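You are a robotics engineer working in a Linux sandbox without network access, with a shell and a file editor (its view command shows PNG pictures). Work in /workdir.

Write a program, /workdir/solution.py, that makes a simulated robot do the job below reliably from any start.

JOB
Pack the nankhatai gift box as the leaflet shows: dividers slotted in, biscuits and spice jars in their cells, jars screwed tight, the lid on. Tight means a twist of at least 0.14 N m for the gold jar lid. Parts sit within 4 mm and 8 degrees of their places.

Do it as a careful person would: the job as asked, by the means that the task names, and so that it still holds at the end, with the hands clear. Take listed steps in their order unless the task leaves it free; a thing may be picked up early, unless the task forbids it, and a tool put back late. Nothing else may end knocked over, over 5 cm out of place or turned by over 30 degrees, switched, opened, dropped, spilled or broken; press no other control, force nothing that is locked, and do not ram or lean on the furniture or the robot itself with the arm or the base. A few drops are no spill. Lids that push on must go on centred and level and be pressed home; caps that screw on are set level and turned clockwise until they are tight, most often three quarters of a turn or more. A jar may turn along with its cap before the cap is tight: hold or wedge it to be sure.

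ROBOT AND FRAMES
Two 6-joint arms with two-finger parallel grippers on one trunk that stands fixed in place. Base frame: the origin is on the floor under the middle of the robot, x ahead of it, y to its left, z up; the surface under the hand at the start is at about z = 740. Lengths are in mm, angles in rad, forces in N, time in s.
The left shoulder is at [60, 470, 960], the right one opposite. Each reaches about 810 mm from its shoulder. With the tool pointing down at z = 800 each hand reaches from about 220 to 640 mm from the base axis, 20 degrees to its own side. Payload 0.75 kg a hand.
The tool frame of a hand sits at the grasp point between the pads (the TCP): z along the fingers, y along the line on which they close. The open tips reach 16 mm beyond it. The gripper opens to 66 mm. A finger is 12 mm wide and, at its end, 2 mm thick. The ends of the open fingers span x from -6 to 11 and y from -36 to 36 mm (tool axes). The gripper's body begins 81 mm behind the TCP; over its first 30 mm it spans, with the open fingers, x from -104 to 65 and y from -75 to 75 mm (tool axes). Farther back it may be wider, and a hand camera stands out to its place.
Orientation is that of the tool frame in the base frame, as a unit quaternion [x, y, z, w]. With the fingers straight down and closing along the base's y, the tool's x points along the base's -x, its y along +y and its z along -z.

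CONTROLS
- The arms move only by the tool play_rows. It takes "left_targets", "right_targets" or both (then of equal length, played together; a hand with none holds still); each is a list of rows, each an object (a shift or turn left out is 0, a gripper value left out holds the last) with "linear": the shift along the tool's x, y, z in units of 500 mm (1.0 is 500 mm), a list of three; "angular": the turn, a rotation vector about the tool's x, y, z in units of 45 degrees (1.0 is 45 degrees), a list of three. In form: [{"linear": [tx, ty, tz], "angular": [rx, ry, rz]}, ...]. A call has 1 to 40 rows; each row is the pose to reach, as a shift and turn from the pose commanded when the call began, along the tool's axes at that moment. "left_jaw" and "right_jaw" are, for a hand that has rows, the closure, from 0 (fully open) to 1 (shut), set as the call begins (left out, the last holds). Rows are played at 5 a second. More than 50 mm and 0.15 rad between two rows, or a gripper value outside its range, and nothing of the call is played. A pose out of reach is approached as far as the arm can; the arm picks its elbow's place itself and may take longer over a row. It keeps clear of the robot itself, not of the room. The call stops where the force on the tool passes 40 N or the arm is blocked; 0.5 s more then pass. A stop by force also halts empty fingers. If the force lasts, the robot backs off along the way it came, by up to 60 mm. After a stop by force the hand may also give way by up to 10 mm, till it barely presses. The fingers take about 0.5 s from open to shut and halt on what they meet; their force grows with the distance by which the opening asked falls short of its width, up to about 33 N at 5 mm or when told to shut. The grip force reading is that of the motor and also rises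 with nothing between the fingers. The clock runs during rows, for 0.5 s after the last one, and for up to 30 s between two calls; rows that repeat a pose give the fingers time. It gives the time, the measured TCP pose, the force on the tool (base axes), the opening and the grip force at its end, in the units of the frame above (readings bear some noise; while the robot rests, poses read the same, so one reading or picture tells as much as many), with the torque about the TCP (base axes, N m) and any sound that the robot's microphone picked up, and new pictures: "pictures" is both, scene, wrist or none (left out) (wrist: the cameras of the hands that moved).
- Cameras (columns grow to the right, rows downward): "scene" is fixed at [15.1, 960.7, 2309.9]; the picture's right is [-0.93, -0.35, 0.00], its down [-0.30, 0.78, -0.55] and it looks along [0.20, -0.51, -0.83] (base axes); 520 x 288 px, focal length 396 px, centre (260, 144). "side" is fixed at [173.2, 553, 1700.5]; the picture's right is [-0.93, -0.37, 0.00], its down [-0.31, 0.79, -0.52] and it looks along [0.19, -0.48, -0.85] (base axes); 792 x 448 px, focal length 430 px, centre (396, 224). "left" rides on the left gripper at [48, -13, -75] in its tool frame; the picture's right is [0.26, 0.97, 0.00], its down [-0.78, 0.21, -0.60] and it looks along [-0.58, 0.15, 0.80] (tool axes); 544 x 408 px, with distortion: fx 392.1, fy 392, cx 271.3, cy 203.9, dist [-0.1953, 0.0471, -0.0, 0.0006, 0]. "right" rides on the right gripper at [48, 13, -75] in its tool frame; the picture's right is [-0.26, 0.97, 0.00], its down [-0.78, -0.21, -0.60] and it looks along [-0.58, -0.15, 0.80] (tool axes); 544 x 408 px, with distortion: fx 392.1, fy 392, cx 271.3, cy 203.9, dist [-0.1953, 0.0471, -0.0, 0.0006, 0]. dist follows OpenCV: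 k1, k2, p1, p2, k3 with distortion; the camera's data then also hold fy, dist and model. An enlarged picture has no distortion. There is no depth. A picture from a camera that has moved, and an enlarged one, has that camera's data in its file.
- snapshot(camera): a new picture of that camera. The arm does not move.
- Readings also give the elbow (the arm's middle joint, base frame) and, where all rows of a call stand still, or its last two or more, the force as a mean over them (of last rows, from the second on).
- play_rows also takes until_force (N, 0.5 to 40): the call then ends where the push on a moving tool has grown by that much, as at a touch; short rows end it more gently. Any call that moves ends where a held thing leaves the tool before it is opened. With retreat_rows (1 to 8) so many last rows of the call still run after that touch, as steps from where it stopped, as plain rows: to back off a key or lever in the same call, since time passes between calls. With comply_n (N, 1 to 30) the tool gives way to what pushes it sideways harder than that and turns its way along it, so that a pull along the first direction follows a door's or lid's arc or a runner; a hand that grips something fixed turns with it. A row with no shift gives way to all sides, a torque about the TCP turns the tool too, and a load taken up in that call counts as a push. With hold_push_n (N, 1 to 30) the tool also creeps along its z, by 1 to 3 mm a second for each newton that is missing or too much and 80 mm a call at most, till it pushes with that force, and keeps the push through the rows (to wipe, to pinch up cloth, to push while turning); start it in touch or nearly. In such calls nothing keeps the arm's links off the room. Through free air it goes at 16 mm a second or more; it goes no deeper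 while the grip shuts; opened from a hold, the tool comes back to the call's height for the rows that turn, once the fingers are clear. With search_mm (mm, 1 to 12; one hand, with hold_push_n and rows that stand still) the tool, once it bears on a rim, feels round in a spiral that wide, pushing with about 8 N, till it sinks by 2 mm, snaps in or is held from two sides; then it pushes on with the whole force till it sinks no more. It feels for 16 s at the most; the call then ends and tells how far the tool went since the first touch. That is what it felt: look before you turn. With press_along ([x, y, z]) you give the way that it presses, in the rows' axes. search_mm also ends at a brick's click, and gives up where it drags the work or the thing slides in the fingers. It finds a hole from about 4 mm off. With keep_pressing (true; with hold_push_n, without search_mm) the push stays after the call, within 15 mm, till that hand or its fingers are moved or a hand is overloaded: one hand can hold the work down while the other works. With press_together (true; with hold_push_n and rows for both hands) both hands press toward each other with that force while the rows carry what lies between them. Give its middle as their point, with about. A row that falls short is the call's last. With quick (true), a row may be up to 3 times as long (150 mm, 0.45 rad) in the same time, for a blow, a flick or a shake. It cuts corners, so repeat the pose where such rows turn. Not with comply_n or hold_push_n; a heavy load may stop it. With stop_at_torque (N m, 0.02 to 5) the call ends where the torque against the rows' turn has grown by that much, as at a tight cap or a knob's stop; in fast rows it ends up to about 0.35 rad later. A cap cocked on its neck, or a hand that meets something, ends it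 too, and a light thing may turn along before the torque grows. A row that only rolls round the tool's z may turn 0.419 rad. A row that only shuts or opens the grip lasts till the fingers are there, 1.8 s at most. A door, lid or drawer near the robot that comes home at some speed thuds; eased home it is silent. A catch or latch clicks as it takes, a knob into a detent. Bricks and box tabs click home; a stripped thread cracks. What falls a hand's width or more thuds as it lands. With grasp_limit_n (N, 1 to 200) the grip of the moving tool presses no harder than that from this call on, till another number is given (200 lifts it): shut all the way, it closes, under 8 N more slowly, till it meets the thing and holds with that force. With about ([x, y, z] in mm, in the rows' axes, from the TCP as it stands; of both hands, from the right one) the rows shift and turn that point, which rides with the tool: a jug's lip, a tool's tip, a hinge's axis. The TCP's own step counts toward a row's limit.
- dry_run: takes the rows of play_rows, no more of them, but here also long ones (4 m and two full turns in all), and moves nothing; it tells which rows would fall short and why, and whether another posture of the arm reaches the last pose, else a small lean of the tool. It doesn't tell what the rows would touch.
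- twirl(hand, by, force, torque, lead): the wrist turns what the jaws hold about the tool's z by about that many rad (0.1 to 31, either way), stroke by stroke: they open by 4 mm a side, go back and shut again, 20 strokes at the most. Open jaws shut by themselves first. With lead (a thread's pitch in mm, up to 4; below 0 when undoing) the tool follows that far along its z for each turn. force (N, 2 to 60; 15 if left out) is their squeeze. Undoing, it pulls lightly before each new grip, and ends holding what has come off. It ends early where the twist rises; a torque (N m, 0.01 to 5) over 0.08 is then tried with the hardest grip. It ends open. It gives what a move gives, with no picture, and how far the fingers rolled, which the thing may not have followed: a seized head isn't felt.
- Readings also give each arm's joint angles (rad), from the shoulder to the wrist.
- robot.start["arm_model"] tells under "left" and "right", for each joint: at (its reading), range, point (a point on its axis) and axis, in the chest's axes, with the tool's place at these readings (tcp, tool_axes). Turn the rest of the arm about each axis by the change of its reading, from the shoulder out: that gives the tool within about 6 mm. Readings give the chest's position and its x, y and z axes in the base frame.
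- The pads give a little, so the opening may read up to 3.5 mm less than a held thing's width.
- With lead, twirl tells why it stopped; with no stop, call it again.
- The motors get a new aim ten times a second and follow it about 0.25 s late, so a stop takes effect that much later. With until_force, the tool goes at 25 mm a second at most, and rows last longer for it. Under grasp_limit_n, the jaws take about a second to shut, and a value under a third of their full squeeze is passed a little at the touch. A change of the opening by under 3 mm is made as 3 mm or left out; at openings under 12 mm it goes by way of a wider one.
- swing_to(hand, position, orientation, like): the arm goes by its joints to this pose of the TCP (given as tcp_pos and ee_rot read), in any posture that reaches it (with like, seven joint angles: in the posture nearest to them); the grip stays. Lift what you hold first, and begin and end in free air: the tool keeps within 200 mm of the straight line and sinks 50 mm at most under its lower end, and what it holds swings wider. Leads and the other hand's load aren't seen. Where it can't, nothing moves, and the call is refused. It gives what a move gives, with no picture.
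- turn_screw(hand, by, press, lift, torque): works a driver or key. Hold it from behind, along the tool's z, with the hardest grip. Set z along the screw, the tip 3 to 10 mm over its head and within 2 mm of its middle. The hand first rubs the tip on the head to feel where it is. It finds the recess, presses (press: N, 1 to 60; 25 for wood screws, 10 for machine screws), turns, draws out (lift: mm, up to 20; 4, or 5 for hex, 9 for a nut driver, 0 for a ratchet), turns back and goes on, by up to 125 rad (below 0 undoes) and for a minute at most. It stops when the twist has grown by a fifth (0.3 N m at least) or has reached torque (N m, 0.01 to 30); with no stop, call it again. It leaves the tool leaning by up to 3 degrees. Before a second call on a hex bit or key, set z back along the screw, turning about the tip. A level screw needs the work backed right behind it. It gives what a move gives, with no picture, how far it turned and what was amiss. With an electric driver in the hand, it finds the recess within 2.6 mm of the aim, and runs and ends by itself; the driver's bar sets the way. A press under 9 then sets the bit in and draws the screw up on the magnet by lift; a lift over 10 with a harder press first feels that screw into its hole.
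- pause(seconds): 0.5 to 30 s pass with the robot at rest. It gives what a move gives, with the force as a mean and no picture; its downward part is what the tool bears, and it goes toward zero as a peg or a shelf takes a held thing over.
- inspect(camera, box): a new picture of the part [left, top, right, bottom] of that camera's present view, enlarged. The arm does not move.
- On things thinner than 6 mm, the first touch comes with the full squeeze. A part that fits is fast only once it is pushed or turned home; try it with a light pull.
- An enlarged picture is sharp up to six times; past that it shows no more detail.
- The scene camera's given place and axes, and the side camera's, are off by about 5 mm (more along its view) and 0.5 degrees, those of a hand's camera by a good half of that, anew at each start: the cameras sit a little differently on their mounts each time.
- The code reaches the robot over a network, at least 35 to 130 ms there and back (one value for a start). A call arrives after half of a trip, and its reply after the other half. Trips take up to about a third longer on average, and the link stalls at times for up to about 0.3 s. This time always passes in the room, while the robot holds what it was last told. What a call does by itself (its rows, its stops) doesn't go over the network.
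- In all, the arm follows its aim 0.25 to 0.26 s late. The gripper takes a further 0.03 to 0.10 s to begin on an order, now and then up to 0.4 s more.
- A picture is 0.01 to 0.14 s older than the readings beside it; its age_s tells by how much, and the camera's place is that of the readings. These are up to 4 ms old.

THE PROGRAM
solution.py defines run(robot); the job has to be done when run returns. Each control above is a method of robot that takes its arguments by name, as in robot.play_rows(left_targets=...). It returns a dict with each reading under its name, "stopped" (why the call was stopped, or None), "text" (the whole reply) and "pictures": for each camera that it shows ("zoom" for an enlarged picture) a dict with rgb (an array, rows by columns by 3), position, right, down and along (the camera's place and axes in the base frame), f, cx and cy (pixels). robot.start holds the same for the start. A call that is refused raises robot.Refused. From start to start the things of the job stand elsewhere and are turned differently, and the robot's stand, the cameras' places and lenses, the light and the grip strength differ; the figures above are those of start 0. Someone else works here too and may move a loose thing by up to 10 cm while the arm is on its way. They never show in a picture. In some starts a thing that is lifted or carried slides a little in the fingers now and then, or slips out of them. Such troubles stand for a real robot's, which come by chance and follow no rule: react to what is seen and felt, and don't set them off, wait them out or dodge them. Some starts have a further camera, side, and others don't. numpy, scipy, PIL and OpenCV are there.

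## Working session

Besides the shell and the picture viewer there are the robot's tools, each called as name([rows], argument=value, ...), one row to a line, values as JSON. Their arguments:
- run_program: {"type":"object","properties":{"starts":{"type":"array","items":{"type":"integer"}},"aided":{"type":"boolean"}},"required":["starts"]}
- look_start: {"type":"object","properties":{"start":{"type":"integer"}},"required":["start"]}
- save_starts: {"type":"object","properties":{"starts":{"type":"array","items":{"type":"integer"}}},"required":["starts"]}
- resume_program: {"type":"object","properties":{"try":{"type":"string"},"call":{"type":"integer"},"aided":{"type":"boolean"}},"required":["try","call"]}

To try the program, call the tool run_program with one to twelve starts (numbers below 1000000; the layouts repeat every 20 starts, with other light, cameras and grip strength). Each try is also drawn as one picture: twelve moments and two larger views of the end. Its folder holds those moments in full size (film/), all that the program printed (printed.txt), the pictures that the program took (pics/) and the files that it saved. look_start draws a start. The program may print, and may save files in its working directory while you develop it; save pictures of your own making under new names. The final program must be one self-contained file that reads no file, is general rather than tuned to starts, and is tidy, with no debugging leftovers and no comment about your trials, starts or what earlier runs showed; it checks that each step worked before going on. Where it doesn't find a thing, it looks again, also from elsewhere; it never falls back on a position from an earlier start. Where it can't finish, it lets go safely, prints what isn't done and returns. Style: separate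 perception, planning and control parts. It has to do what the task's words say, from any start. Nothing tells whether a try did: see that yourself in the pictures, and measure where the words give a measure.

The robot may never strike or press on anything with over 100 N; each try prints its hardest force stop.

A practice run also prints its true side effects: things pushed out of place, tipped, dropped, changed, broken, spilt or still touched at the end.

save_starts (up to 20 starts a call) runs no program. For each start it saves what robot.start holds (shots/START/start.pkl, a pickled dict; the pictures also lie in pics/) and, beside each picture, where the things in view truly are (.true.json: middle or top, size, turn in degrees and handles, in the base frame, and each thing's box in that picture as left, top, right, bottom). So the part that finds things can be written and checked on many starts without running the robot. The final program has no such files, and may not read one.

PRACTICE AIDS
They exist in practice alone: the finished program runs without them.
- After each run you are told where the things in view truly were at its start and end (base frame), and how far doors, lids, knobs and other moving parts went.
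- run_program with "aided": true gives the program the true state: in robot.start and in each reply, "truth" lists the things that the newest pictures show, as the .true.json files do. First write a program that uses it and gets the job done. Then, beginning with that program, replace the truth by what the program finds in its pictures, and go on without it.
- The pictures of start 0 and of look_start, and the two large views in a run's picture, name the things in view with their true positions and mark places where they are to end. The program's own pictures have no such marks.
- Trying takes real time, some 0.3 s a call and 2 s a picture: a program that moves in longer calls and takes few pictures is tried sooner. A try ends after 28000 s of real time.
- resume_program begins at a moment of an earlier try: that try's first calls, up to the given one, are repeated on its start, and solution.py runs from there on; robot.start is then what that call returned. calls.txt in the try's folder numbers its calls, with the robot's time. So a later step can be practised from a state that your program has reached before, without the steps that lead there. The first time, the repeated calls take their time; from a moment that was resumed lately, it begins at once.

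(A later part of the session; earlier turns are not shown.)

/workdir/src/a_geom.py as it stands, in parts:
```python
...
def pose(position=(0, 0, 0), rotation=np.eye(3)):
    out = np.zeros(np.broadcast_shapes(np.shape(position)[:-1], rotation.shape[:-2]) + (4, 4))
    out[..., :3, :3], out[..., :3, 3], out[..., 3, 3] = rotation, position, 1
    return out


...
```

run_program(starts=[80,82,83,85,86])

```text
start 80: the program ran to its end; ended at 1052 s after 615 calls; force stops 0; side effects: none; picture: runs/031_start80/film.png
truly, at the start (base frame, mm): gift box middle [434.0, 25.0, 753.0], turned -77.0 degrees; long divider middle [480.0, 300.0, 758.0], turned -90.0 degrees; long divider middle [520.0, 300.0, 758.0], turned -90.0 degrees; short divider middle [560.0, 300.0, 758.0], turned -90.0 degrees; short divider middle [600.0, 300.0, 758.0], turned -90.0 degrees; square saffron jar middle [415.0, 373.0, 770.0], turned -23.0 degrees; square pistachio jar middle [429.0, 249.0, 770.0], turned -77.0 degrees; square clove jar middle [518.0, 474.0, 762.0], turned 68.0 degrees; cardamom biscuit case middle [315.0, -338.0, 764.0], turned 177.0 degrees; rose biscuit case middle [288.0, -155.0, 764.0], turned -90.0 degrees; cocoa biscuit case middle [375.0, -438.0, 756.0], turned -171.0 degrees; cocoa biscuit case middle [360.0, -158.0, 764.0], turned 47.0 degrees; rose biscuit case middle [387.0, -337.0, 764.0], turned -90.0 degrees; cardamom biscuit case middle [317.0, -255.0, 764.0], turned -90.0 degrees; gift box lid middle [532.0, -255.0, 786.0], turned -90.0 degrees; gold jar lid middle [328.0, 417.0, 754.0], turned -39.0 degrees
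truly, at the end (base frame, mm): gift box middle [343.0, -18.0, 753.0], turned 1.0 degrees; long divider middle [344.0, -47.0, 756.0], turned 1.0 degrees; long divider middle [343.0, 12.0, 756.0], turned 1.0 degrees; short divider middle [312.0, -18.0, 756.0], turned 91.0 degrees; short divider middle [374.0, -17.0, 756.0], turned -89.0 degrees; square saffron jar middle [282.0, -21.0, 768.0], turned 93.0 degrees; square pistachio jar middle [345.0, -18.0, 768.0], turned -1.0 degrees; square clove jar middle [405.0, -17.0, 768.0], turned 179.0 degrees; cardamom biscuit case middle [405.0, 44.0, 762.0], turned 106.0 degrees; rose biscuit case middle [344.0, -75.0, 762.0], turned 166.0 degrees; cocoa biscuit case middle [408.0, -76.0, 762.0], turned -111.0 degrees; cocoa biscuit case middle [280.0, 39.0, 762.0], turned -57.0 degrees; rose biscuit case middle [346.0, 43.0, 762.0], turned -143.0 degrees; cardamom biscuit case middle [282.0, -76.0, 762.0], turned -13.0 degrees; gift box lid middle [532.0, -255.0, 786.0], turned -90.0 degrees; gold jar lid middle [282.0, -21.0, 788.0], turned -137.0 degrees
The short divider has caught on something.
The short divider has caught on something.
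The saffron jar isn't in its place.
Trouble: the right arm stopped: stopped in row 7 (right hand): the held thing left the tool; the commanded pose is now the measured one.
Trouble: the rose biscuit is no longer where it was.
The rose biscuit isn't in its place.
Not done: 2 steps, from 'rose biscuit in its place' on.

start 82: the program ran to its end; ended at 789 s after 500 calls; force stops 0; side effects: none; picture: runs/031_start82/film.png
truly, at the start (base frame, mm): gift box middle [524.0, 40.0, 753.0], turned 177.0 degrees; long divider middle [480.0, 300.0, 758.0], turned -90.0 degrees; long divider middle [520.0, 300.0, 758.0], turned -90.0 degrees; short divider middle [560.0, 300.0, 758.0], turned -90.0 degrees; short divider middle [600.0, 300.0, 758.0], turned -90.0 degrees; square saffron jar middle [310.0, 452.0, 762.0], turned -90.0 degrees; square pistachio jar middle [433.0, 212.0, 770.0], turned 151.0 degrees; square clove jar middle [413.0, 289.0, 770.0], turned 18.0 degrees; cardamom biscuit case middle [388.0, -284.0, 764.0], turned 73.0 degrees; rose biscuit case middle [277.0, -144.0, 762.0], turned 40.0 degrees; cocoa biscuit case middle [342.0, -363.0, 764.0], turned 77.0 degrees; cocoa biscuit case middle [387.0, -173.0, 764.0], turned -90.0 degrees; rose biscuit case middle [445.0, -425.0, 756.0], turned 7.0 degrees; cardamom biscuit case middle [295.0, -272.0, 764.0], turned -123.0 degrees; gift box lid middle [532.0, -255.0, 786.0], turned -90.0 degrees; gold jar lid middle [485.0, 453.0, 746.0], turned -129.0 degrees
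truly, at the end (base frame, mm): gift box middle [392.0, 66.0, 753.0], turned 179.0 degrees; long divider middle [393.0, 95.0, 756.0], turned -1.0 degrees; long divider middle [392.0, 37.0, 756.0], turned -1.0 degrees; short divider middle [361.0, 67.0, 756.0], turned -91.0 degrees; short divider middle [424.0, 65.0, 756.0], turned -91.0 degrees; square saffron jar middle [331.0, 66.0, 768.0], turned 89.0 degrees; square pistachio jar middle [394.0, 66.0, 768.0], turned -91.0 degrees; square clove jar middle [461.0, 70.0, 776.0], turned -1.0 degrees; cardamom biscuit case middle [388.0, -284.0, 764.0], turned 73.0 degrees; rose biscuit case middle [277.0, -144.0, 762.0], turned 40.0 degrees; cocoa biscuit case middle [342.0, -363.0, 764.0], turned 77.0 degrees; cocoa biscuit case middle [387.0, -173.0, 764.0], turned -90.0 degrees; rose biscuit case middle [445.0, -425.0, 756.0], turned 7.0 degrees; cardamom biscuit case middle [295.0, -272.0, 764.0], turned -123.0 degrees; gift box lid middle [532.0, -255.0, 786.0], turned -90.0 degrees; gold jar lid middle [394.0, 66.0, 789.0], turned 137.0 degrees
The jar lid has caught on something.
The pistachio jar isn't in its place.
The saffron jar isn't in its place.
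The saffron jar has caught on something.
The saffron jar has caught on something.
The clove jar isn't in its place.
Trouble: the box is not to be found.
Not done: 10 steps, from 'clove jar in its place' on.

start 83: the program ran to its end; ended at 821 s after 481 calls; force stops 0; side effects: none; picture: runs/031_start83/film.png
truly, at the start (base frame, mm): gift box middle [513.0, -26.0, 753.0], turned 83.0 degrees; long divider middle [480.0, 250.0, 758.0], turned -90.0 degrees; long divider middle [520.0, 250.0, 758.0], turned -90.0 degrees; short divider middle [560.0, 250.0, 758.0], turned -90.0 degrees; short divider middle [600.0, 250.0, 758.0], turned -90.0 degrees; square saffron jar middle [419.0, 258.0, 770.0], turned -73.0 degrees; square pistachio jar middle [410.0, 170.0, 770.0], turned -90.0 degrees; square clove jar middle [458.0, 409.0, 762.0], turned -81.0 degrees; cardamom biscuit case middle [306.0, -487.0, 756.0], turned 104.0 degrees; rose biscuit case middle [283.0, -222.0, 762.0], turned -97.0 degrees; cocoa biscuit case middle [326.0, -391.0, 764.0], turned -88.0 degrees; cocoa biscuit case middle [392.0, -225.0, 764.0], turned -88.0 degrees; rose biscuit case middle [391.0, -341.0, 764.0], turned 96.0 degrees; cardamom biscuit case middle [324.0, -309.0, 764.0], turned -88.0 degrees; gift box lid middle [542.0, -359.0, 786.0], turned -86.0 degrees; gold jar lid middle [359.0, 401.0, 746.0], turned 180.0 degrees
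truly, at the end (base frame, mm): gift box middle [344.0, -33.0, 753.0], turned 3.0 degrees; long divider middle [343.0, -5.0, 756.0], turned -178.0 degrees; long divider middle [345.0, -62.0, 756.0], turned -177.0 degrees; short divider middle [375.0, -32.0, 757.0], turned -87.0 degrees; short divider middle [312.0, -35.0, 756.0], turned -87.0 degrees; square saffron jar middle [407.0, -33.0, 768.0], turned -87.0 degrees; square pistachio jar middle [336.0, -39.0, 768.0], turned -177.0 degrees; square clove jar middle [280.0, -38.0, 768.0], turned 2.0 degrees; cardamom biscuit case middle [306.0, -487.0, 756.0], turned 104.0 degrees; rose biscuit case middle [283.0, -222.0, 762.0], turned -97.0 degrees; cocoa biscuit case middle [326.0, -391.0, 764.0], turned -88.0 degrees; cocoa biscuit case middle [392.0, -225.0, 764.0], turned -88.0 degrees; rose biscuit case middle [391.0, -341.0, 764.0], turned 96.0 degrees; cardamom biscuit case middle [324.0, -309.0, 764.0], turned -88.0 degrees; gift box lid middle [542.0, -359.0, 786.0], turned -86.0 degrees; gold jar lid middle [360.0, -31.0, 782.0], turned 131.0 degrees
The short divider has caught on something.
The short divider has caught on something.
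The short divider has caught on something.
The short divider has caught on something.
The short divider has caught on something.
Trouble: the short divider won't go in.
The jar lid has caught on something.
The jar lid isn't in its place.
Trouble: the jar lid is no longer where it was.
The jar lid has caught on something.
The jar lid has caught on something.
The jar lid has caught on something.
The jar lid has caught on something.
The pistachio jar isn't in its place.
The jar lid has caught on something.
Trouble: the jar lid won't go in.
Not done: 13 steps, from 'pistachio jar in its place' on.

start 85: the program ran to its end; ended at 445 s after 254 calls; force stops 0; side effects: none; picture: runs/031_start85/film.png
truly, at the start (base frame, mm): gift box middle [494.0, 73.0, 753.0], turned -164.0 degrees; long divider middle [490.0, 344.0, 758.0], turned -91.0 degrees; long divider middle [529.0, 343.0, 758.0], turned -91.0 degrees; short divider middle [569.0, 342.0, 758.0], turned -91.0 degrees; short divider middle [609.0, 341.0, 758.0], turned -91.0 degrees; square saffron jar middle [420.0, 346.0, 770.0], turned -91.0 degrees; square pistachio jar middle [445.0, 268.0, 770.0], turned -99.0 degrees; square clove jar middle [331.0, 353.0, 770.0], turned 99.0 degrees; cardamom biscuit case middle [387.0, -205.0, 764.0], turned -90.0 degrees; rose biscuit case middle [317.0, -123.0, 764.0], turned -90.0 degrees; cocoa biscuit case middle [348.0, -299.0, 764.0], turned -177.0 degrees; cocoa biscuit case middle [387.0, -123.0, 764.0], turned -90.0 degrees; rose biscuit case middle [295.0, -374.0, 756.0], turned -165.0 degrees; cardamom biscuit case middle [317.0, -205.0, 764.0], turned -90.0 degrees; gift box lid middle [532.0, -205.0, 786.0], turned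 -90.0 degrees; gold jar lid middle [299.0, 504.0, 746.0], turned -98.0 degrees
truly, at the end (base frame, mm): gift box middle [334.0, 37.0, 753.0], turned -180.0 degrees; long divider middle [334.0, 65.0, 756.0], turned 0.0 degrees; long divider middle [334.0, 8.0, 756.0], turned 0.0 degrees; short divider middle [304.0, 36.0, 756.0], turned -90.0 degrees; short divider middle [365.0, 37.0, 756.0], turned -90.0 degrees; square saffron jar middle [396.0, 34.0, 768.0], turned -180.0 degrees; square pistachio jar middle [334.0, 37.0, 768.0], turned -179.0 degrees; square clove jar middle [330.0, 353.0, 770.0], turned 99.0 degrees; cardamom biscuit case middle [387.0, -205.0, 764.0], turned -90.0 degrees; rose biscuit case middle [317.0, -123.0, 764.0], turned -90.0 degrees; cocoa biscuit case middle [348.0, -299.0, 764.0], turned -177.0 degrees; cocoa biscuit case middle [387.0, -123.0, 764.0], turned -90.0 degrees; rose biscuit case middle [295.0, -374.0, 756.0], turned -165.0 degrees; cardamom biscuit case middle [317.0, -205.0, 764.0], turned -90.0 degrees; gift box lid middle [532.0, -205.0, 786.0], turned -90.0 degrees; gold jar lid middle [299.0, 504.0, 746.0], turned -98.0 degrees
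Trouble: the left hand has no place to look from.
Trouble: the left hand has no place to look from.
Trouble: the left hand has no place to look from.
Trouble: the left hand has no place to look from.
Not done: 14 steps, from 'clove jar in its place' on.

start 86: the program ran to its end; ended at 1307 s after 770 calls; force stops 0; side effects: none; picture: runs/031_start86/film.png
truly, at the start (base frame, mm): gift box middle [494.0, 45.0, 753.0], turned -94.0 degrees; long divider middle [480.0, 300.0, 758.0], turned -90.0 degrees; long divider middle [520.0, 300.0, 758.0], turned -90.0 degrees; short divider middle [560.0, 300.0, 758.0], turned -90.0 degrees; short divider middle [600.0, 300.0, 758.0], turned -90.0 degrees; square saffron jar middle [324.0, 454.0, 762.0], turned 10.0 degrees; square pistachio jar middle [433.0, 207.0, 770.0], turned 14.0 degrees; square clove jar middle [401.0, 445.0, 766.0], turned -41.0 degrees; cardamom biscuit case middle [296.0, -253.0, 764.0], turned -1.0 degrees; rose biscuit case middle [307.0, -135.0, 764.0], turned 37.0 degrees; cocoa biscuit case middle [303.0, -372.0, 764.0], turned -45.0 degrees; cocoa biscuit case middle [387.0, -173.0, 764.0], turned -90.0 degrees; rose biscuit case middle [387.0, -337.0, 764.0], turned -90.0 degrees; cardamom biscuit case middle [457.0, -415.0, 756.0], turned -94.0 degrees; gift box lid middle [532.0, -255.0, 786.0], turned -90.0 degrees; gold jar lid middle [330.0, 380.0, 754.0], turned 90.0 degrees
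truly, at the end (base frame, mm): gift box middle [330.0, -7.0, 753.0], turned -84.0 degrees; long divider middle [301.0, -10.0, 756.0], turned -84.0 degrees; long divider middle [359.0, -4.0, 756.0], turned -84.0 degrees; short divider middle [327.0, 24.0, 756.0], turned 6.0 degrees; short divider middle [334.0, -38.0, 756.0], turned -174.0 degrees; square saffron jar middle [323.0, 57.0, 768.0], turned -86.0 degrees; square pistachio jar middle [330.0, -9.0, 768.0], turned 7.0 degrees; square clove jar middle [339.0, -69.0, 768.0], turned 94.0 degrees; cardamom biscuit case middle [394.0, -62.0, 762.0], turned 172.0 degrees; rose biscuit case middle [386.0, -1.0, 762.0], turned -63.0 degrees; cocoa biscuit case middle [383.0, 61.0, 762.0], turned -25.0 degrees; cocoa biscuit case middle [281.0, -74.0, 762.0], turned 141.0 degrees; rose biscuit case middle [272.0, -13.0, 762.0], turned -85.0 degrees; cardamom biscuit case middle [266.0, 47.0, 762.0], turned 167.0 degrees; gift box lid middle [331.0, -6.0, 784.0], turned -84.0 degrees; gold jar lid middle [330.0, -9.0, 787.0], turned 83.0 degrees
The pistachio jar has caught on something.
The jar lid has caught on something.
The pistachio jar isn't in its place.
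Trouble: the right arm stopped: stopped in row 4 (right hand): the held thing left the tool; the commanded pose is now the measured one.
The box lid has caught on something.
Trouble: the box is not to be found.
The box is packed and closed.
```

```bash
cd /workdir; sed -n '/STEP [789] /,$p' runs/031_start86/dev.txt | grep -v "in box.*\(saffron\|pistachio\|clove\) jar.*moved \[ *-\?0\.[0-9] *-\?0\.[0-9]\]  $" | cut -c1-260 | awk '/STEP 1[3-8]/{s=1} /STEP 19/{s=0} !s'
```

```text
STEP 7 lid on the saffron jar call 261 t 469 real 628
  locate left jar lid [286.8 238.7 745.9]
  p74 resting 48/48 [-2.2 -0.3 4.0 -2.4 -13.8 -1.3] z 750.0
  p75 refit jar lid 47/48 [-2.4 -0.6 0.8 0.3 -0.4 0.1] 
     move c266 [0.7 1.0 0.4 -0.2 -0.1 0.4] e2.31 tilt 8 gap 60.0
     move c267 [-0.8 0.1 -0.5 0.2 -0.1 0.0] e2.30 tilt 8 gap 60.0
     shut c268 41.2 [1.2 -1.6 0.5 -0.2 -0.3 -0.0]
     move c269 [0.4 -0.4 0.0 -0.0 0.0 -0.1] e2.29 tilt 9 gap 41.2
  p76 held 30/36 [-0.5 -0.6 0.6 0.0 0.1 0.0] 34/36 [-0.7 -0.7 1.0 -0.1 0.5 -0.0] 
  p76 box 193/263 [-0.5 0.1 0.8 0.3 0.1 0.1] 
     move c272 [-1.6 -0.1 0.2 0.3 0.1 -0.2] e1.35 tilt 6 gap 41.2
     move c273 [0.5 -1.9 -0.3 -0.1 -0.2 -0.1] e1.34 tilt 6 gap 41.2
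     move c274 [0.2 -1.6 0.5 -0.0 -0.1 0.1] e1.34 tilt 6 gap 41.2
     move c275 [-0.5 -0.8 3.4 -0.3 -0.1 -0.2] e1.35 tilt 6 gap 41.2
     press 2.5 [0.5 0.8 -0.9 0.0 -0.0 0.2] [1.6, -1.6, 7.3]
     press 2.5 [0.1 0.6 -1.4 -0.1 0.0 0.0] [-3.7, 3.3, 12.1]
  lower True [0.1 0.5 1.1 -0.4 -0.1 0.0]
  p77 box 417/607 [0.4 -0.2 -0.2 0.1 -0.2 -0.1] 
    p77 in box saffron jar 12/13 [-0.6 3.0 0.2 0.0 0.0 0.1] moved [ 0.1 -0. ] BAD 
    p77 in box pistachio jar 61/89 [2.5 -0.1 0.4 0.0 0.0 -0.2] moved [ 0.1 -0. ]  
    p77 in box jar lid 49/54 [0.2 0.9 1.1 -0.0 -0.0 -0.0] moved [ 0.7 -0.6]  
STEP 8 lid on the pistachio jar call 282 t 498 real 664
  locate left jar lid [334.9 380.  747.4]
  p78 resting 48/48 [-2.3 -1.3 4.9 0.0 0.0 -0.5] z 752.3
  p79 refit jar lid 46/54 [-1.1 1.0 -0.8 -0.3 -0.2 0.0] 
     move c287 [-0.2 -0.7 0.5 -0.3 -0.0 0.2] e2.35 tilt 0 gap 60.0
     move c288 [-0.2 1.2 -0.2 0.4 -0.0 0.3] e2.36 tilt 0 gap 60.0
     shut c289 40.9 [-0.4 0.0 -0.8 -0.1 -0.1 0.0]
     move c290 [-1.6 0.5 -2.1 0.1 0.1 -0.1] e2.36 tilt 0 gap 40.9
  p80 held 32/43 [0.7 -0.7 0.2 0.0 -0.0 0.0] 33/40 [-1.4 -0.7 2.8 -0.2 -3.8 -0.0] 
  p80 box 285/329 [-0.4 -0.1 0.0 0.0 -0.1 -0.2] 
     move c293 [3.5 -1.1 1.8 0.2 0.0 0.2] e1.16 tilt 0 gap 40.9
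     move c294 [0.9 1.1 -1.6 0.2 -0.1 -0.0] e1.18 tilt 0 gap 40.9
     move c295 [-0.5 -0.1 -1.1 0.1 0.1 -0.2] e1.18 tilt 0 gap 40.9
     move c296 [0.6 -1.8 6.4 -0.4 -0.2 -0.1] e1.18 tilt 0 gap 40.9
     press 2.5 [0.3 -0.1 -1.4 -0.2 -0.0 0.3] [2.4, -1.8, 10.4]
     press 2.5 [0.1 0.1 -0.0 0.3 0.3 -0.0] [-5.1, 4.3, 11.8]
  lower False [1.0 -1.9 5.0 -0.3 0.0 0.2]
*** The jar lid has caught on something.
  p81 held 14/43 [-0.8 0.1 -0.2 0.0 0.0 0.0] 36/50 [-0.7 0.3 4.1 -0.1 8.5 0.0] 
  p81 box 282/327 [-0.1 -0.0 0.4 0.1 -0.2 0.1] 
  p82 held 37/50 [-0.0 0.1 -0.0 -0.0 -0.0 0.0] 37/50 [-0.0 0.1 -0.0 -0.1 -0.1 0.0] 
  p82 box 238/299 [0.4 -0.1 0.1 -0.0 -0.0 -0.1] 
     move c305 [-0.2 0.7 0.2 0.2 0.1 0.2] e1.39 tilt 8 gap 40.9
     move c306 [1.3 -0.5 2.5 -0.0 -0.2 0.2] e1.39 tilt 8 gap 40.9
     press 2.5 [-1.6 1.0 -3.6 -0.0 0.4 -0.1] [0.3, -2.3, 5.1]
  lower True [-0.3 0.5 -1.1 -0.1 0.2 0.1]
  p83 box 392/579 [-0.2 0.1 -0.2 0.1 -0.2 0.1] 
    p83 in box saffron jar 62/72 [-0.4 4.1 0.2 -0.0 0.0 -0.4] moved [0.2 0. ]  
    p83 in box pistachio jar 13/16 [4.6 -1.7 0.4 0.0 0.0 -1.4] moved [-1.6 -2.1] BAD 
    p83 in box jar lid 33/55 [-0.6 0.1 0.1 0.0 -0.0 0.1] moved [-0.1  1.5]  
STEP 9 lid on the clove jar call 312 t 539 real 716
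  locate left jar lid [326.9 322.  747.4]
  p84 resting 48/48 [-2.2 -1.0 4.2 0.0 0.0 -0.4] z 751.6
  p85 refit jar lid 55/58 [0.4 -0.1 -2.4 0.1 0.4 -0.0] 
     move c317 [-0.5 -0.4 0.0 -0.2 -0.3 0.0] e2.36 tilt 6 gap 59.7
     move c318 [-0.7 0.1 -0.2 0.2 0.0 -0.1] e2.36 tilt 6 gap 59.7
     shut c319 40.9 [1.0 -0.0 -0.5 0.1 0.2 -0.0]
     move c320 [0.1 -0.2 -0.5 -0.3 0.2 -0.2] e2.35 tilt 5 gap 40.9
  p86 held 34/47 [0.4 -0.4 0.1 0.0 0.0 -0.0] 30/44 [-0.5 -0.5 1.6 -0.2 -5.7 0.0] 
  p86 box 149/196 [-0.4 0.1 0.4 0.1 -0.0 -0.1] 
     move c323 [1.1 -1.5 0.8 -0.2 0.2 0.1] e0.99 tilt 6 gap 40.9
     move c324 [1.6 -0.5 -0.2 0.1 -0.1 -0.1] e0.99 tilt 6 gap 40.9
     move c325 [0.2 1.6 -2.6 0.3 0.1 0.1] e1.01 tilt 6 gap 40.9
     move c326 [0.2 0.8 1.3 0.1 0.0 0.1] e1.01 tilt 6 gap 40.9
     press 2.5 [0.5 -0.5 -0.9 -0.3 0.0 -0.0] [-1.0, 4.0, 4.6]
  lower True [0.7 0.2 0.4 -0.1 0.0 0.1]
  p87 box 380/570 [1.0 -0.1 -0.0 0.2 -0.3 0.1] 
    p87 in box clove jar 19/22 [-3.3 -5.2 0.0 -0.0 -0.0 -0.5] moved [-0.3  1.2]  
    p87 in box jar lid 34/57 [1.1 0.8 0.3 0.0 -0.0 0.1] moved [-0.1 -0.2]  
STEP 10 saffron jar screwed tight call 332 t 568 real 748
  p88 refit jar lid 32/53 [0.4 -0.4 2.1 0.0 0.0 -0.0] 
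     move c335 [-0.8 0.2 1.6 -0.0 0.1 0.3] e1.48 tilt 0 gap 54.2
     shut c336 40.6 [0.3 0.6 -0.5 0.1 -0.2 0.0]
     press 10 [0.2 0.1 -1.0 -0.1 0.2 0.0] [1.3, -2.4, 20.0]
     stroke False 2.61:4/8 2.37:10/8 2.11:6/6 1.86:4/5 1.61:7/1 1.37:11/5 1.11:2/4 0.86:6/7 0.62:13/8 0.36:6/3 0.11:6/2 -0.14:7/5 -0.39:6/7 -0.63:14/2 -0.89:7/3 -1.13:14/5 -1.38:13/7 -1.64:9/11 -1.89:9/3 -2.13:18/8 -2.19:15/9 -2.25:14/6 -2.50:13/3 -2.76:9/3
     move c366 [-1.3 -1.2 -1.5 0.2 0.1 -0.1] e1.49 tilt 0 gap 53.6
     shut c367 40.9 [-0.1 0.5 -0.3 -0.3 -0.1 0.1]
     press 10 [0.4 0.5 -0.3 0.1 0.1 0.2] [3.7, -4.9, 8.8]
     stroke True 2.61:8/7 2.36:7/6 2.12:14/10 2.07:24/21 2.01:24/14 1.95:21/27 1.90:33/31 1.83:30/32
     move c381 [-1.0 1.9 -3.7 0.1 0.0 -0.1] e1.50 tilt 0 gap 53.9
  p89 box 376/560 [-0.6 0.6 -0.2 0.2 -0.2 -0.2] 
    p89 in box saffron jar 53/67 [-1.7 0.7 0.2 0.0 0.0 -2.7] moved [-3.5  1.3]  
STEP 11 pistachio jar screwed tight call 383 t 650 real 893
  p90 refit jar lid 37/54 [0.5 -0.3 0.4 -0.1 0.1 -0.0] 
     move c386 [-0.7 -0.2 1.3 -0.1 -0.4 -0.0] e1.22 tilt 0 gap 53.9
     shut c387 40.9 [0.1 0.1 -0.2 -0.0 0.2 0.2]
     press 10 [0.3 -0.2 -1.3 -0.1 0.1 0.2] [-3.4, 1.8, 18.5]
     stroke False 2.60:-2/5 2.36:9/8 2.11:5/2 1.86:7/8 1.61:3/0 1.37:11/9 1.11:7/7 0.86:9/5 0.61:3/-1 0.36:5/4 0.11:6/8 -0.13:11/4 -0.40:-1/1 -0.64:5/8 -0.90:-4/6 -1.14:2/8 -1.39:1/6 -1.64:3/4 -1.89:2/5 -2.14:5/9 -2.39:2/4 -2.64:5/5 -2.89:6/4
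     move c416 [2.2 1.8 -0.4 0.2 -0.2 0.5] e1.22 tilt 0 gap 53.9
     shut c417 40.9 [-0.3 0.2 -0.2 0.0 -0.0 0.0]
     press 10 [-0.2 0.3 -0.3 0.1 0.1 0.0] [4.2, -5.1, 10.9]
     stroke True 2.62:8/8 2.37:13/14 2.31:13/11 2.25:13/16 2.21:28/20 2.14:23/22 2.09:28/24 2.03:34/29 1.96:26/27 1.93:48/36 1.86:44/41
     move c434 [-1.2 1.1 -5.9 0.3 0.4 -0.1] e1.22 tilt 0 gap 53.9
  p91 box 386/568 [-0.0 0.5 -0.2 -0.1 -0.3 -0.2] 
    p91 in box pistachio jar 49/82 [0.5 -0.4 0.4 0.0 0.0 -6.6] moved [0.2 0.9]  OFF
  p92 box 336/420 [-0.1 -0.5 -0.0 -0.1 0.0 -0.1] 
    p92 in box pistachio jar 47/64 [0.6 -0.5 0.4 0.0 0.0 -6.6] moved [-0.1 -0.2]  OFF
  p93 box 333/425 [-0.0 0.1 0.2 -0.0 -0.4 -0.1] 
    p93 in box pistachio jar 65/84 [0.4 -0.4 0.4 0.0 0.0 -6.4] moved [0.  0.2]  OFF
*** The pistachio jar isn't in its place.
STEP 5 pistachio jar in its place call 440 t 739 real 1056
  locate left pistachio jar [391.8  60.1 746.7]
  p94 resting 51/58 [1.6 0.1 -0.6 -1.2 -6.5 7.3] z 746.3
  p95 refit pistachio jar 43/65 [-1.5 1.5 2.0 0.5 0.6 -1.6] 
     move c445 [-1.1 -0.1 0.3 0.0 -0.1 -0.2] e1.32 tilt 6 gap 52.8
     move c446 [-1.0 -0.3 0.2 0.1 0.1 -0.0] e1.31 tilt 6 gap 52.8
     shut c447 45.5 [1.3 -1.4 0.1 -0.6 -0.3 0.1]
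     move c448 [-0.1 1.3 -2.7 0.1 0.2 -0.1] e1.31 tilt 6 gap 45.5
  p96 held 26/61 [-1.0 -0.4 0.5 -0.0 0.0 -0.0] 38/66 [-3.1 0.1 2.8 0.5 -0.2 -0.0] 
  p96 box 154/193 [-0.2 -0.0 0.4 0.0 -0.3 0.0] 
  p97 held 38/76 [0.0 -0.0 -0.0 0.0 -0.0 0.0] 42/65 [-0.3 -0.2 -0.1 0.5 -0.6 0.1] 
  p97 box 165/219 [0.4 0.4 -0.0 -0.0 0.1 0.0] 
     move c453 [-0.5 0.6 3.1 -0.2 0.1 -0.1] e1.22 tilt 1 gap 45.5
     move c454 [1.1 0.2 -0.8 0.2 -0.2 0.2] e1.22 tilt 1 gap 45.5
     move c455 [0.5 -0.8 1.0 0.3 -0.2 0.2] e1.22 tilt 1 gap 45.5
     press 1.5 [1.0 -1.0 -0.5 -0.3 -0.3 0.0] [1.8, -1.2, 7.9]
  lower True [1.9 -1.9 0.5 -0.0 -0.5 0.2]
  p98 box 382/560 [-0.1 0.4 -0.7 -0.0 -0.2 0.1] 
    p98 in box pistachio jar 57/81 [2.1 0.8 -0.0 0.0 0.0 -1.8] moved [-2.3  0.1]  
STEP 12 clove jar screwed tight call 461 t 766 real 1095
  p99 refit jar lid 43/54 [0.8 0.6 4.2 -0.3 0.1 0.0] 
     move c465 [2.5 -0.2 1.1 0.1 -0.1 -0.5] e0.82 tilt 0 gap 53.9
     shut c466 40.3 [0.4 0.4 -0.2 0.3 0.0 -0.2]
     press 10 [0.4 0.1 -1.6 -0.3 0.0 0.2] [-5.6, -6.0, 17.7]
   !! 473 stopped in row 4 (right hand): the held thing left the tool; the commanded pose is now the measured one ['stopped in row 4 (right hand): the held thing left the tool; the commanded pose is now the measured one']
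*** Trouble: the right arm stopped: stopped in row 4 (right hand): the held thing left the tool; the commanded pose is now the measured one.
  p100 box 373/590 [5.5 -1.0 -0.0 -0.1 -0.2 1.2] 
    p100 in box clove jar 40/98 [0.4 0.8 0.0 -0.0 -0.0 0.2] moved [ 5.5 -3.3] BAD 
STEP 12 clove jar screwed tight call 481 t 804 real 1149
SLIDE left [397.8  60.1] -89 -> [330.  -5.] -180 19
  p101 box 383/562 [-0.1 0.4 -0.1 0.1 -0.3 0.1] 
     move c485 [1.5 0.4 -1.3 0.2 0.0 0.0] e1.81 tilt 0 gap 20.0
     shut c486 7.5 [-0.1 -0.0 -0.9 -0.0 0.1 0.0]
     move c490 [0.5 -0.5 0.1 -0.1 -0.1 -0.1] e0.99 tilt 0 gap 17.7
  p102 box 415/532 [-0.0 -0.1 0.3 0.1 0.1 0.2] 
    p102 in box clove jar 37/65 [0.5 1.2 0.0 -0.0 -0.0 0.2] moved [-3.4 -5.9]  
  p103 refit jar lid 41/54 [-0.2 -1.1 0.1 -0.1 0.1 -0.0] 
     move c495 [-1.6 0.4 -0.5 -0.1 0.1 0.2] e1.26 tilt 0 gap 53.9
     shut c496 40.9 [-0.3 0.1 -0.4 0.2 0.0 0.1]
     press 10 [0.3 -0.5 -0.4 -0.0 0.0 -0.0] [-1.2, 3.8, 20.9]
     stroke True 2.62:15/-8 2.37:17/-15 2.15:43/-40 1.90:43/-32 1.61:7/1 2.61:5/3 2.36:4/6 2.12:10/4 1.86:5/5 1.61:8/5 1.37:11/3 1.11:6/7 0.86:4/10 0.61:5/8 0.37:10/2 0.11:6/3 -0.13:11/6 -0.39:6/1 -0.63:10/7 -0.88:18/13 -0.94:15/11 -1.00:18/13 -1.05:20/15 -1.1
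     move c524 [0.6 -0.9 -3.5 0.4 0.2 -0.1] e1.21 tilt 0 gap 53.6
  p104 box 412/532 [0.3 0.3 0.4 -0.1 0.0 -0.1] 
    p104 in box pistachio jar 60/81 [3.0 -0.2 -0.0 0.0 -0.0 -0.7] moved [-0.  -0.1]  
    p104 in box clove jar 48/66 [-0.5 1.9 0.0 -0.0 -0.0 -1.3] moved [ 1.  -0.7]  
STEP 19 box lid in its place call 666 t 1140 real 1599
  locate right box lid [ 533.6 -256.7  749.7]
  p137 resting 188/189 [0.1 -0.5 -0.7 0.1 -0.0 -0.0] z 749.0
  p138 refit box lid 123/132 [0.1 -0.2 1.1 -0.0 0.2 -0.0] 
     move c671 [1.0 0.0 0.4 -0.2 -0.2 0.2] e1.22 tilt 0 gap 46.7
     move c672 [-0.1 -1.4 -0.9 -0.1 0.2 -0.1] e1.24 tilt 0 gap 46.7
     shut c673 21.8 [-0.3 0.1 -1.2 0.2 0.1 0.0]
     move c674 [-2.4 -1.4 -7.8 0.1 0.6 -0.1] e1.24 tilt 0 gap 21.8
  p139 held 34/36 [0.6 -0.0 0.2 0.0 -0.1 0.7] 32/34 [-0.2 -0.3 1.0 0.1 -0.4 0.3] 
  p139 box 142/276 [0.5 0.5 1.3 0.2 0.1 0.2] BAD
  p140 box 103/265 [-0.6 -0.1 -0.1 -0.0 -0.0 -0.1] BAD
  p141 search_box None
  p142 box 130/261 [-0.1 0.6 -0.3 -0.0 -0.0 -0.0] BAD
  p143 search_box None
  p144 box 158/267 [0.1 0.6 -0.8 0.2 -0.0 0.2] 
  p145 held 10/34 [0.2 0.2 0.1 0.0 -0.0 -0.1] 14/44 [-2.4 -0.5 4.4 -0.5 0.4 2.4] BAD
  p145 box 151/252 [-0.0 -0.8 0.6 0.2 0.1 0.0] 
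     move c689 [-1.2 3.4 0.7 0.0 -0.3 0.1] e1.11 tilt 0 gap 21.2
     move c690 [-3.1 2.7 -2.7 0.0 0.3 0.4] e1.12 tilt 0 gap 21.2
     move c691 [2.4 -2.6 -2.5 -0.2 0.3 0.2] e1.13 tilt 0 gap 21.2
     move c692 [3.3 -1.4 8.9 0.1 -0.2 -1.0] e1.13 tilt 0 gap 21.2
     wiggle [3.4 -1.5 6.7 0.7 -0.7 -1.2]
     move c694 [3.5 -1.5 8.4 0.6 -0.6 -1.2] e1.15 tilt 0 gap 21.2
  lower False [4.3 -0.8 19.4 0.6 -0.6 -1.2]
*** The box lid has caught on something.
  p146 held 18/29 [-0.2 -0.1 0.4 -0.1 0.3 -3.8] 29/30 [3.2 -0.3 -1.1 -0.0 2.2 -0.7] 
  p146 box 141/265 [-0.2 0.6 0.5 0.2 0.1 0.0] BAD
  p147 box 81/269 [0.1 0.6 0.5 -0.1 -0.0 -0.5] BAD
  p148 search_box None
  p149 box 125/249 [-0.0 0.7 -0.7 -0.0 -0.1 -0.1] BAD
  p150 search_box None
  p151 box 135/238 [-0.8 1.1 -1.0 0.1 0.0 0.1] 
  p152 held 22/28 [0.1 0.0 0.5 -0.1 0.3 -4.1] 30/31 [3.0 -0.1 -0.8 -0.3 2.0 -0.7] 
  p152 box 139/256 [1.0 -0.8 0.6 0.2 0.1 -0.1] BAD
  p153 box 105/271 [1.6 -1.2 -0.3 0.0 -0.1 -0.4] BAD
  p154 search_box None
  p155 box 119/235 [1.0 -0.6 -0.5 -0.0 -0.1 -0.2] BAD
  p156 search_box None
  p157 box 137/261 [1.3 -0.0 -0.9 0.1 -0.0 -0.1] BAD
  p158 search_box None
*** Trouble: the box is not to be found.
  p159 box 313/464 [0.8 -0.6 0.6 0.0 -0.1 -0.2] 
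    p159 in box saffron jar 85/97 [-2.0 0.3 0.3 0.0 0.0 -2.2] moved [0.  0.1]  
    p159 in box cardamom biscuit 52/91 [-0.9 1.5 -0.4 0.0 -0.0 -0.0] moved [0.5 0.1]  
    p159 in box pistachio jar 65/81 [2.0 0.5 0.0 0.0 0.0 -4.2] moved [-0.   0.1]  
    p159 in box rose biscuit 55/93 [-1.1 0.4 -0.4 -0.0 -0.0 -0.2] moved [0.1 0. ]  
    p159 in box cocoa biscuit 45/80 [0.9 3.2 -0.0 0.0 0.0 0.3] moved [0.1 0.2]  OFF
  p160 box 157/187 [0.4 0.0 -0.1 0.1 0.2 -0.1] 
    p160 in box cocoa biscuit 48/81 [1.0 2.8 -0.0 0.0 0.0 0.3] moved [-0.5 -0.2]  
    p160 in box clove jar 48/65 [-0.5 1.8 0.1 -0.0 -0.0 0.1] moved [-0.5 -0. ]  
    p160 in box cardamom biscuit 24/46 [1.3 -1.3 -0.4 0.0 0.0 -0.1] moved [-0.9  0.4]  
    p160 in box cocoa biscuit 75/96 [-1.5 1.2 -0.7 -0.0 0.0 0.1] moved [-0.2 -0.5]  
    p160 in box rose biscuit 60/96 [-0.9 -0.7 0.1 -0.0 -0.0 0.5] moved [-0.1 -0.5]  
STEP 19 box lid in its place call 734 t 1248 real 1757
  locate right box lid [ 532.9 -255.   750.6]
  p161 resting 193/197 [-0.6 1.6 -1.5 0.0 -0.0 5.3] z 749.1
  p162 refit box lid 125/131 [0.0 -0.2 1.1 0.0 0.2 -0.1] 
     move c739 [-1.1 -1.1 -1.4 0.1 -0.1 0.4] e1.24 tilt 0 gap 44.7
     move c740 [0.4 -0.4 -0.4 0.0 -0.0 -0.0] e1.24 tilt 0 gap 44.7
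     shut c741 22.3 [-0.1 0.1 -0.2 0.0 -0.0 0.0]
     move c742 [-1.5 1.1 -5.3 -0.4 0.8 -0.2] e1.21 tilt 0 gap 22.3
  p163 held 34/37 [0.4 -0.1 0.0 0.0 -0.1 0.4] 36/37 [-0.0 -0.3 0.1 0.2 -0.3 -0.2] 
  p163 box 135/267 [-0.6 0.2 0.6 0.3 0.1 0.2] BAD
  p164 box 100/276 [-0.5 0.1 0.5 -0.0 -0.0 0.0] BAD
  p165 search_box None
  p166 box 151/281 [-0.5 0.3 0.0 -0.0 -0.0 -0.0] BAD
  p167 search_box None
  p168 box 162/271 [-0.5 0.2 -0.7 0.1 -0.0 0.1] 
  p169 held 8/37 [0.3 0.1 0.1 0.0 -0.0 -0.2] 16/47 [-3.0 -0.6 5.2 -0.5 0.3 2.7] BAD
  p169 box 155/256 [0.2 -0.3 0.7 0.2 0.1 0.1] 
     move c757 [-4.0 0.8 -1.4 0.1 0.1 0.4] e1.13 tilt 0 gap 21.8
     move c758 [1.3 -0.7 -1.1 -0.1 0.0 0.1] e1.12 tilt 0 gap 21.8
     move c759 [0.6 -1.7 -2.3 -0.3 0.2 -0.0] e1.12 tilt 0 gap 21.8
     move c760 [1.7 1.4 7.3 0.6 -0.7 -0.9] e1.13 tilt 0 gap 21.5
     wiggle [-1.2 -0.6 -2.9 0.2 0.1 -0.6]
     move c762 [-1.2 -0.6 -2.5 0.2 0.1 -0.6] e1.15 tilt 0 gap 21.5
     move c763 [-0.2 0.8 2.5 0.0 0.2 -0.5] e1.13 tilt 0 gap 21.5
     press 18 [0.2 -0.5 -6.7 -0.5 -0.2 1.0] [-3.3, -3.5, 22.6]
  lower True [0.0 -0.4 -4.3 -0.5 -0.0 0.5]
  locate right box lid [333.4  -8.7 747. ]
  p170 resting 167/172 [0.1 1.1 0.6 0.1 -0.0 0.4] z 747.6
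*** The box is packed and closed.
END calls 770 pics 170 t 1307 real 1831
```

View /workdir/runs/031_start86/film.png

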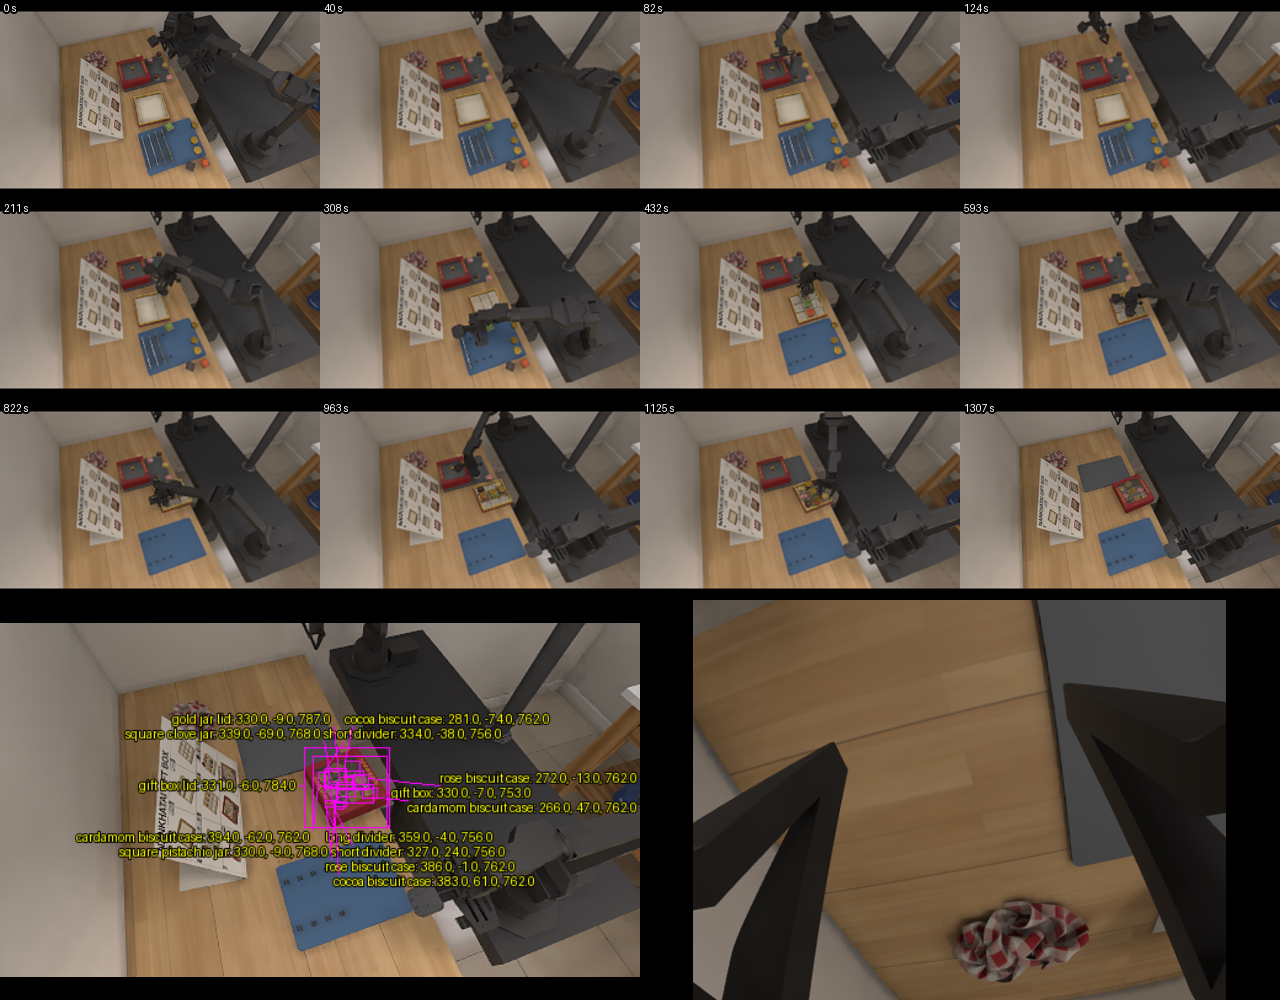

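```bash
cd /workdir; cat > lg.sh <<'E'
#!/bin/bash
# lg.sh run from to : compact log between two patterns
sed -n "/$2/,/$3/p" runs/$1/dev.txt | grep -v "in box.*moved \[ *-\?0\.[0-9]* *-\?0\.[0-9]* *\]  $" | grep -v " sight " | sed 's/^ *//; s/ gap [0-9.]*$//; s/the commanded pose.*//' | cut -c1-${4:-170}
E
chmod +x lg.sh; ./lg.sh 031_start83 "STEP [23] " "STEP [456] " | head -120
```

```text
STEP 3 short divider in its place call 141 t 269 real 402
locate left short divider [564.4 248.5 749.1]
p52 resting 98/102 [0.6 -0.3 -0.4 0.0 0.0 0.1] z 748.7
p53 refit short divider 47/47 [0.1 -0.0 0.7 0.0 0.2 -0.1] 
move c146 [1.3 -1.3 1.8 -0.1 -0.5 -0.3] e1.03 tilt 0
move c147 [-0.1 -0.4 0.8 -0.2 -0.2 0.1] e1.04 tilt 0
shut c148 1.5 [-0.3 0.0 -0.7 -0.0 0.2 0.0]
move c149 [-1.4 1.7 -6.0 0.3 1.0 0.2] e1.02 tilt 0
p54 held 17/21 [-0.0 -0.7 0.1 -0.1 -0.0 -0.1] 16/20 [0.0 -0.5 2.0 -0.2 0.4 -0.0] 
p54 box 170/186 [0.5 -0.1 -0.3 -0.2 -0.1 -0.3] 
move c152 [0.7 1.0 1.3 -0.2 -0.1 0.0] e1.30 tilt 0
move c153 [0.6 0.8 0.3 0.2 0.3 0.2] e1.28 tilt 0
move c154 [0.1 0.1 0.2 0.2 0.2 0.2] e1.28 tilt 0
move c155 [-1.2 -1.0 -2.9 -0.1 -0.1 0.1] e1.30 tilt 0
move c156 [-0.8 -1.4 5.3 -0.1 -0.1 0.1] e1.29 tilt 0
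press 5 [1.1 -1.7 -0.2 -0.5 -0.3 -0.1] [-3.4, 4.7, 19.8]
press 5 [0.1 0.1 0.0 -0.0 -0.1 -0.0] [-2.8, 4.0, 27.5]
lower False [0.6 -3.3 5.1 -0.6 -0.6 0.0]
*** The short divider has caught on something.
p55 held 17/21 [0.0 0.0 0.0 -0.0 0.0 0.0] 16/21 [0.0 0.1 0.6 -0.2 0.7 0.1] 
p55 box 166/184 [-0.2 -2.2 0.2 -0.1 -0.1 -0.2] 
move c163 [-1.2 0.6 -0.8 0.5 0.3 -0.2] e1.27 tilt 0
move c164 [0.9 -0.5 -0.8 -0.0 -0.0 0.5] e1.27 tilt 0
move c165 [0.7 -0.3 -0.7 -0.2 -0.0 0.2] e1.27 tilt 0
move c166 [0.0 -0.2 3.0 -0.5 -0.0 0.0] e1.29 tilt 0
move c167 [0.3 -0.1 4.8 -0.3 -0.1 -0.1] e1.29 tilt 0
press 5 [0.2 -0.2 -0.1 -0.0 0.0 0.1] [-1.1, 1.5, 15.7]
press 5 [0.1 -0.0 0.0 0.1 -0.2 -0.0] [-2.3, 4.7, 22.5]
lower False [0.7 -0.4 4.7 -0.2 -0.3 0.0]
*** The short divider has caught on something.
p56 held 17/21 [0.0 0.0 0.0 -0.0 -0.0 0.0] 17/21 [0.0 0.1 0.6 -0.2 0.4 0.1] 
p56 box 168/186 [-0.7 1.0 0.4 -0.0 -0.1 -0.2] 
move c174 [0.6 -0.1 1.7 -0.2 -0.1 0.1] e1.28 tilt 0
move c175 [0.7 -0.3 -0.4 -0.2 -0.1 0.1] e1.29 tilt 0
move c176 [0.8 -1.0 4.3 -0.3 -0.1 -0.2] e1.29 tilt 0
press 5 [0.2 -0.0 0.0 -0.0 -0.1 0.2] [-1.1, 2.3, 19.0]
press 5 [0.1 -0.1 0.0 -0.1 -0.0 -0.0] [-1.4, 3.7, 26.2]
lower False [1.2 -1.3 4.3 -0.4 -0.2 0.1]
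*** The short divider has caught on something.
p57 held 17/21 [0.0 -0.0 0.0 -0.0 0.0 0.0] 17/21 [0.0 0.0 0.5 -0.1 0.4 0.1] 
p57 box 172/187 [-0.4 1.2 0.2 0.0 -0.1 -0.1] 
move c183 [0.5 -0.1 1.0 -0.1 -0.1 0.1] e1.29 tilt 0
move c184 [0.4 -0.4 -0.3 -0.1 0.0 0.2] e1.29 tilt 0
move c185 [0.8 -0.9 4.2 -0.3 -0.1 0.1] e1.29 tilt 0
press 5 [0.1 -0.0 0.0 -0.0 -0.1 -0.0] [-0.2, -0.9, 20.6]
press 5 [0.2 0.1 -0.0 0.0 -0.0 0.0] [-3.0, 5.6, 24.6]
lower False [1.1 -1.0 4.2 -0.3 -0.2 0.1]
*** The short divider has caught on something.
p58 held 17/21 [0.0 -0.0 0.0 -0.0 0.0 0.0] 17/21 [0.0 0.0 0.3 -0.1 0.3 0.0] 
p58 box 173/191 [-0.9 1.9 0.7 0.0 -0.0 -0.0] 
move c192 [-0.1 -0.4 -0.4 -0.3 -0.0 -0.0] e1.30 tilt 0
move c193 [-0.5 1.5 -0.3 0.3 0.3 0.3] e1.31 tilt 0
move c194 [-1.0 0.8 3.8 0.1 0.3 0.0] e1.31 tilt 0
press 5 [0.3 -0.4 -0.1 -0.1 -0.1 0.1] [-0.7, 1.7, 19.6]
press 5 [0.2 -0.0 0.0 0.1 -0.1 -0.0] [-6.0, 9.5, 25.2]
lower False [-0.6 0.4 3.7 0.1 0.1 0.2]
*** The short divider has caught on something.
*** Trouble: the short divider won't go in.
p59 box 378/501 [-3.3 4.5 0.3 0.0 0.0 0.2] 
STEP 3 short divider in its place call 208 t 373 real 524
locate left short divider [568.1 247.2 760.6]
p60 resting 102/102 [0.0 0.7 -3.5 -0.0 0.0 -0.2] z 757.1
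p61 refit short divider 48/49 [0.3 -0.0 0.6 -0.0 0.2 0.1] 
move c213 [0.1 -0.2 -0.7 -0.2 -0.1 -0.2] e1.00 tilt 0
move c214 [0.4 0.4 -1.4 0.2 0.1 0.3] e1.00 tilt 0
shut c215 1.5 [0.2 0.3 -0.1 0.2 -0.1 -0.1]
move c216 [-0.2 0.6 -2.0 0.3 0.3 0.2] e0.98 tilt 0
p62 held 16/21 [-0.0 -0.3 0.0 -0.0 0.0 0.0] 16/21 [0.0 -0.3 0.6 -0.1 0.9 -0.0] 
p62 box 170/188 [0.1 -0.5 0.5 0.0 -0.0 -0.1] 
move c219 [0.1 1.9 -2.2 0.4 0.1 0.2] e1.33 tilt 0
move c220 [0.5 0.5 -1.1 0.0 0.2 0.0] e1.32 tilt 0
move c221 [0.2 -0.5 1.7 0.1 -0.1 0.1] e1.32 tilt 0
move c222 [1.0 -1.2 2.7 -0.1 -0.2 0.2] e1.32 tilt 0
press 5 [0.4 0.1 -1.9 -0.1 0.2 0.0] [-1.6, 2.8, 12.5]
lower True [1.4 -1.1 0.8 -0.2 -0.0 0.2]
p63 box 420/580 [0.3 -0.7 -0.3 0.3 0.0 0.1] 
STEP 2 short divider in its place call 228 t 410 real 575
locate left short divider [604.6 248.1 748.8]
p64 resting 98/102 [-1.1 1.1 -0.3 0.0 0.0 0.1] z 748.5
p65 refit short divider 52/52 [-0.3 0.0 0.8 -0.0 0.2 0.1] 
move c233 [-1.8 -0.8 -2.8 0.2 0.4 -0.1] e0.85 tilt 12
move c234 [0.0 -0.5 1.4 0.2 -0.0 0.1] e0.86 tilt 12
shut c235 1.5 [0.1 -0.1 -0.2 -0.3 -0.0 -0.2]
move c236 [-1.0 0.8 -4.9 -0.2 0.3 0.1] e0.85 tilt 12
p66 held 20/24 [0.1 -0.6 0.1 -0.1 -0.0 -0.1] 22/25 [0.4 -0.4 1.7 -0.1 0.1 0.0] 
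p66 box 253/327 [0.5 0.2 0.0 0.2 -0.1 0.2] 
move c239 [1.5 1.7 -0.8 0.3 0.0 0.3] e1.11 tilt 12
move c240 [0.3 1.3 -0.8 0.1 0.1 0.4] e1.11 tilt 12
move c241 [-2.3 -1.9 -0.6 -0.2 0.0 -0.0] e1.11 tilt 12
move c242 [0.5 -2.4 5.2 -0.6 -0.3 -0.3] e1.12 tilt 12
move c243 [1.1 -2.1 4.8 -0.5 -0.1 -0.2] e1.11 tilt 12
press 5 [0.5 0.6 -1.7 0.3 0.0 0.4] [-4.8, 8.2, 14.8]
press 5 [0.2 -0.0 -0.1 -0.2 -0.0 0.1] [2.7, -7.0, 21.0]
lower True [1.8 -1.7 3.0 -0.4 -0.1 0.3]
p67 box 448/671 [0.5 -1.4 -0.1 0.2 0.1 -0.2] 
p67 in box short divider 50/71 [0.5 1.4 -3.0 0.2 -0.0 -0.0] moved [0.  1.2]  
STEP 5 pistachio jar in its place call 250 t 455 real 624
```

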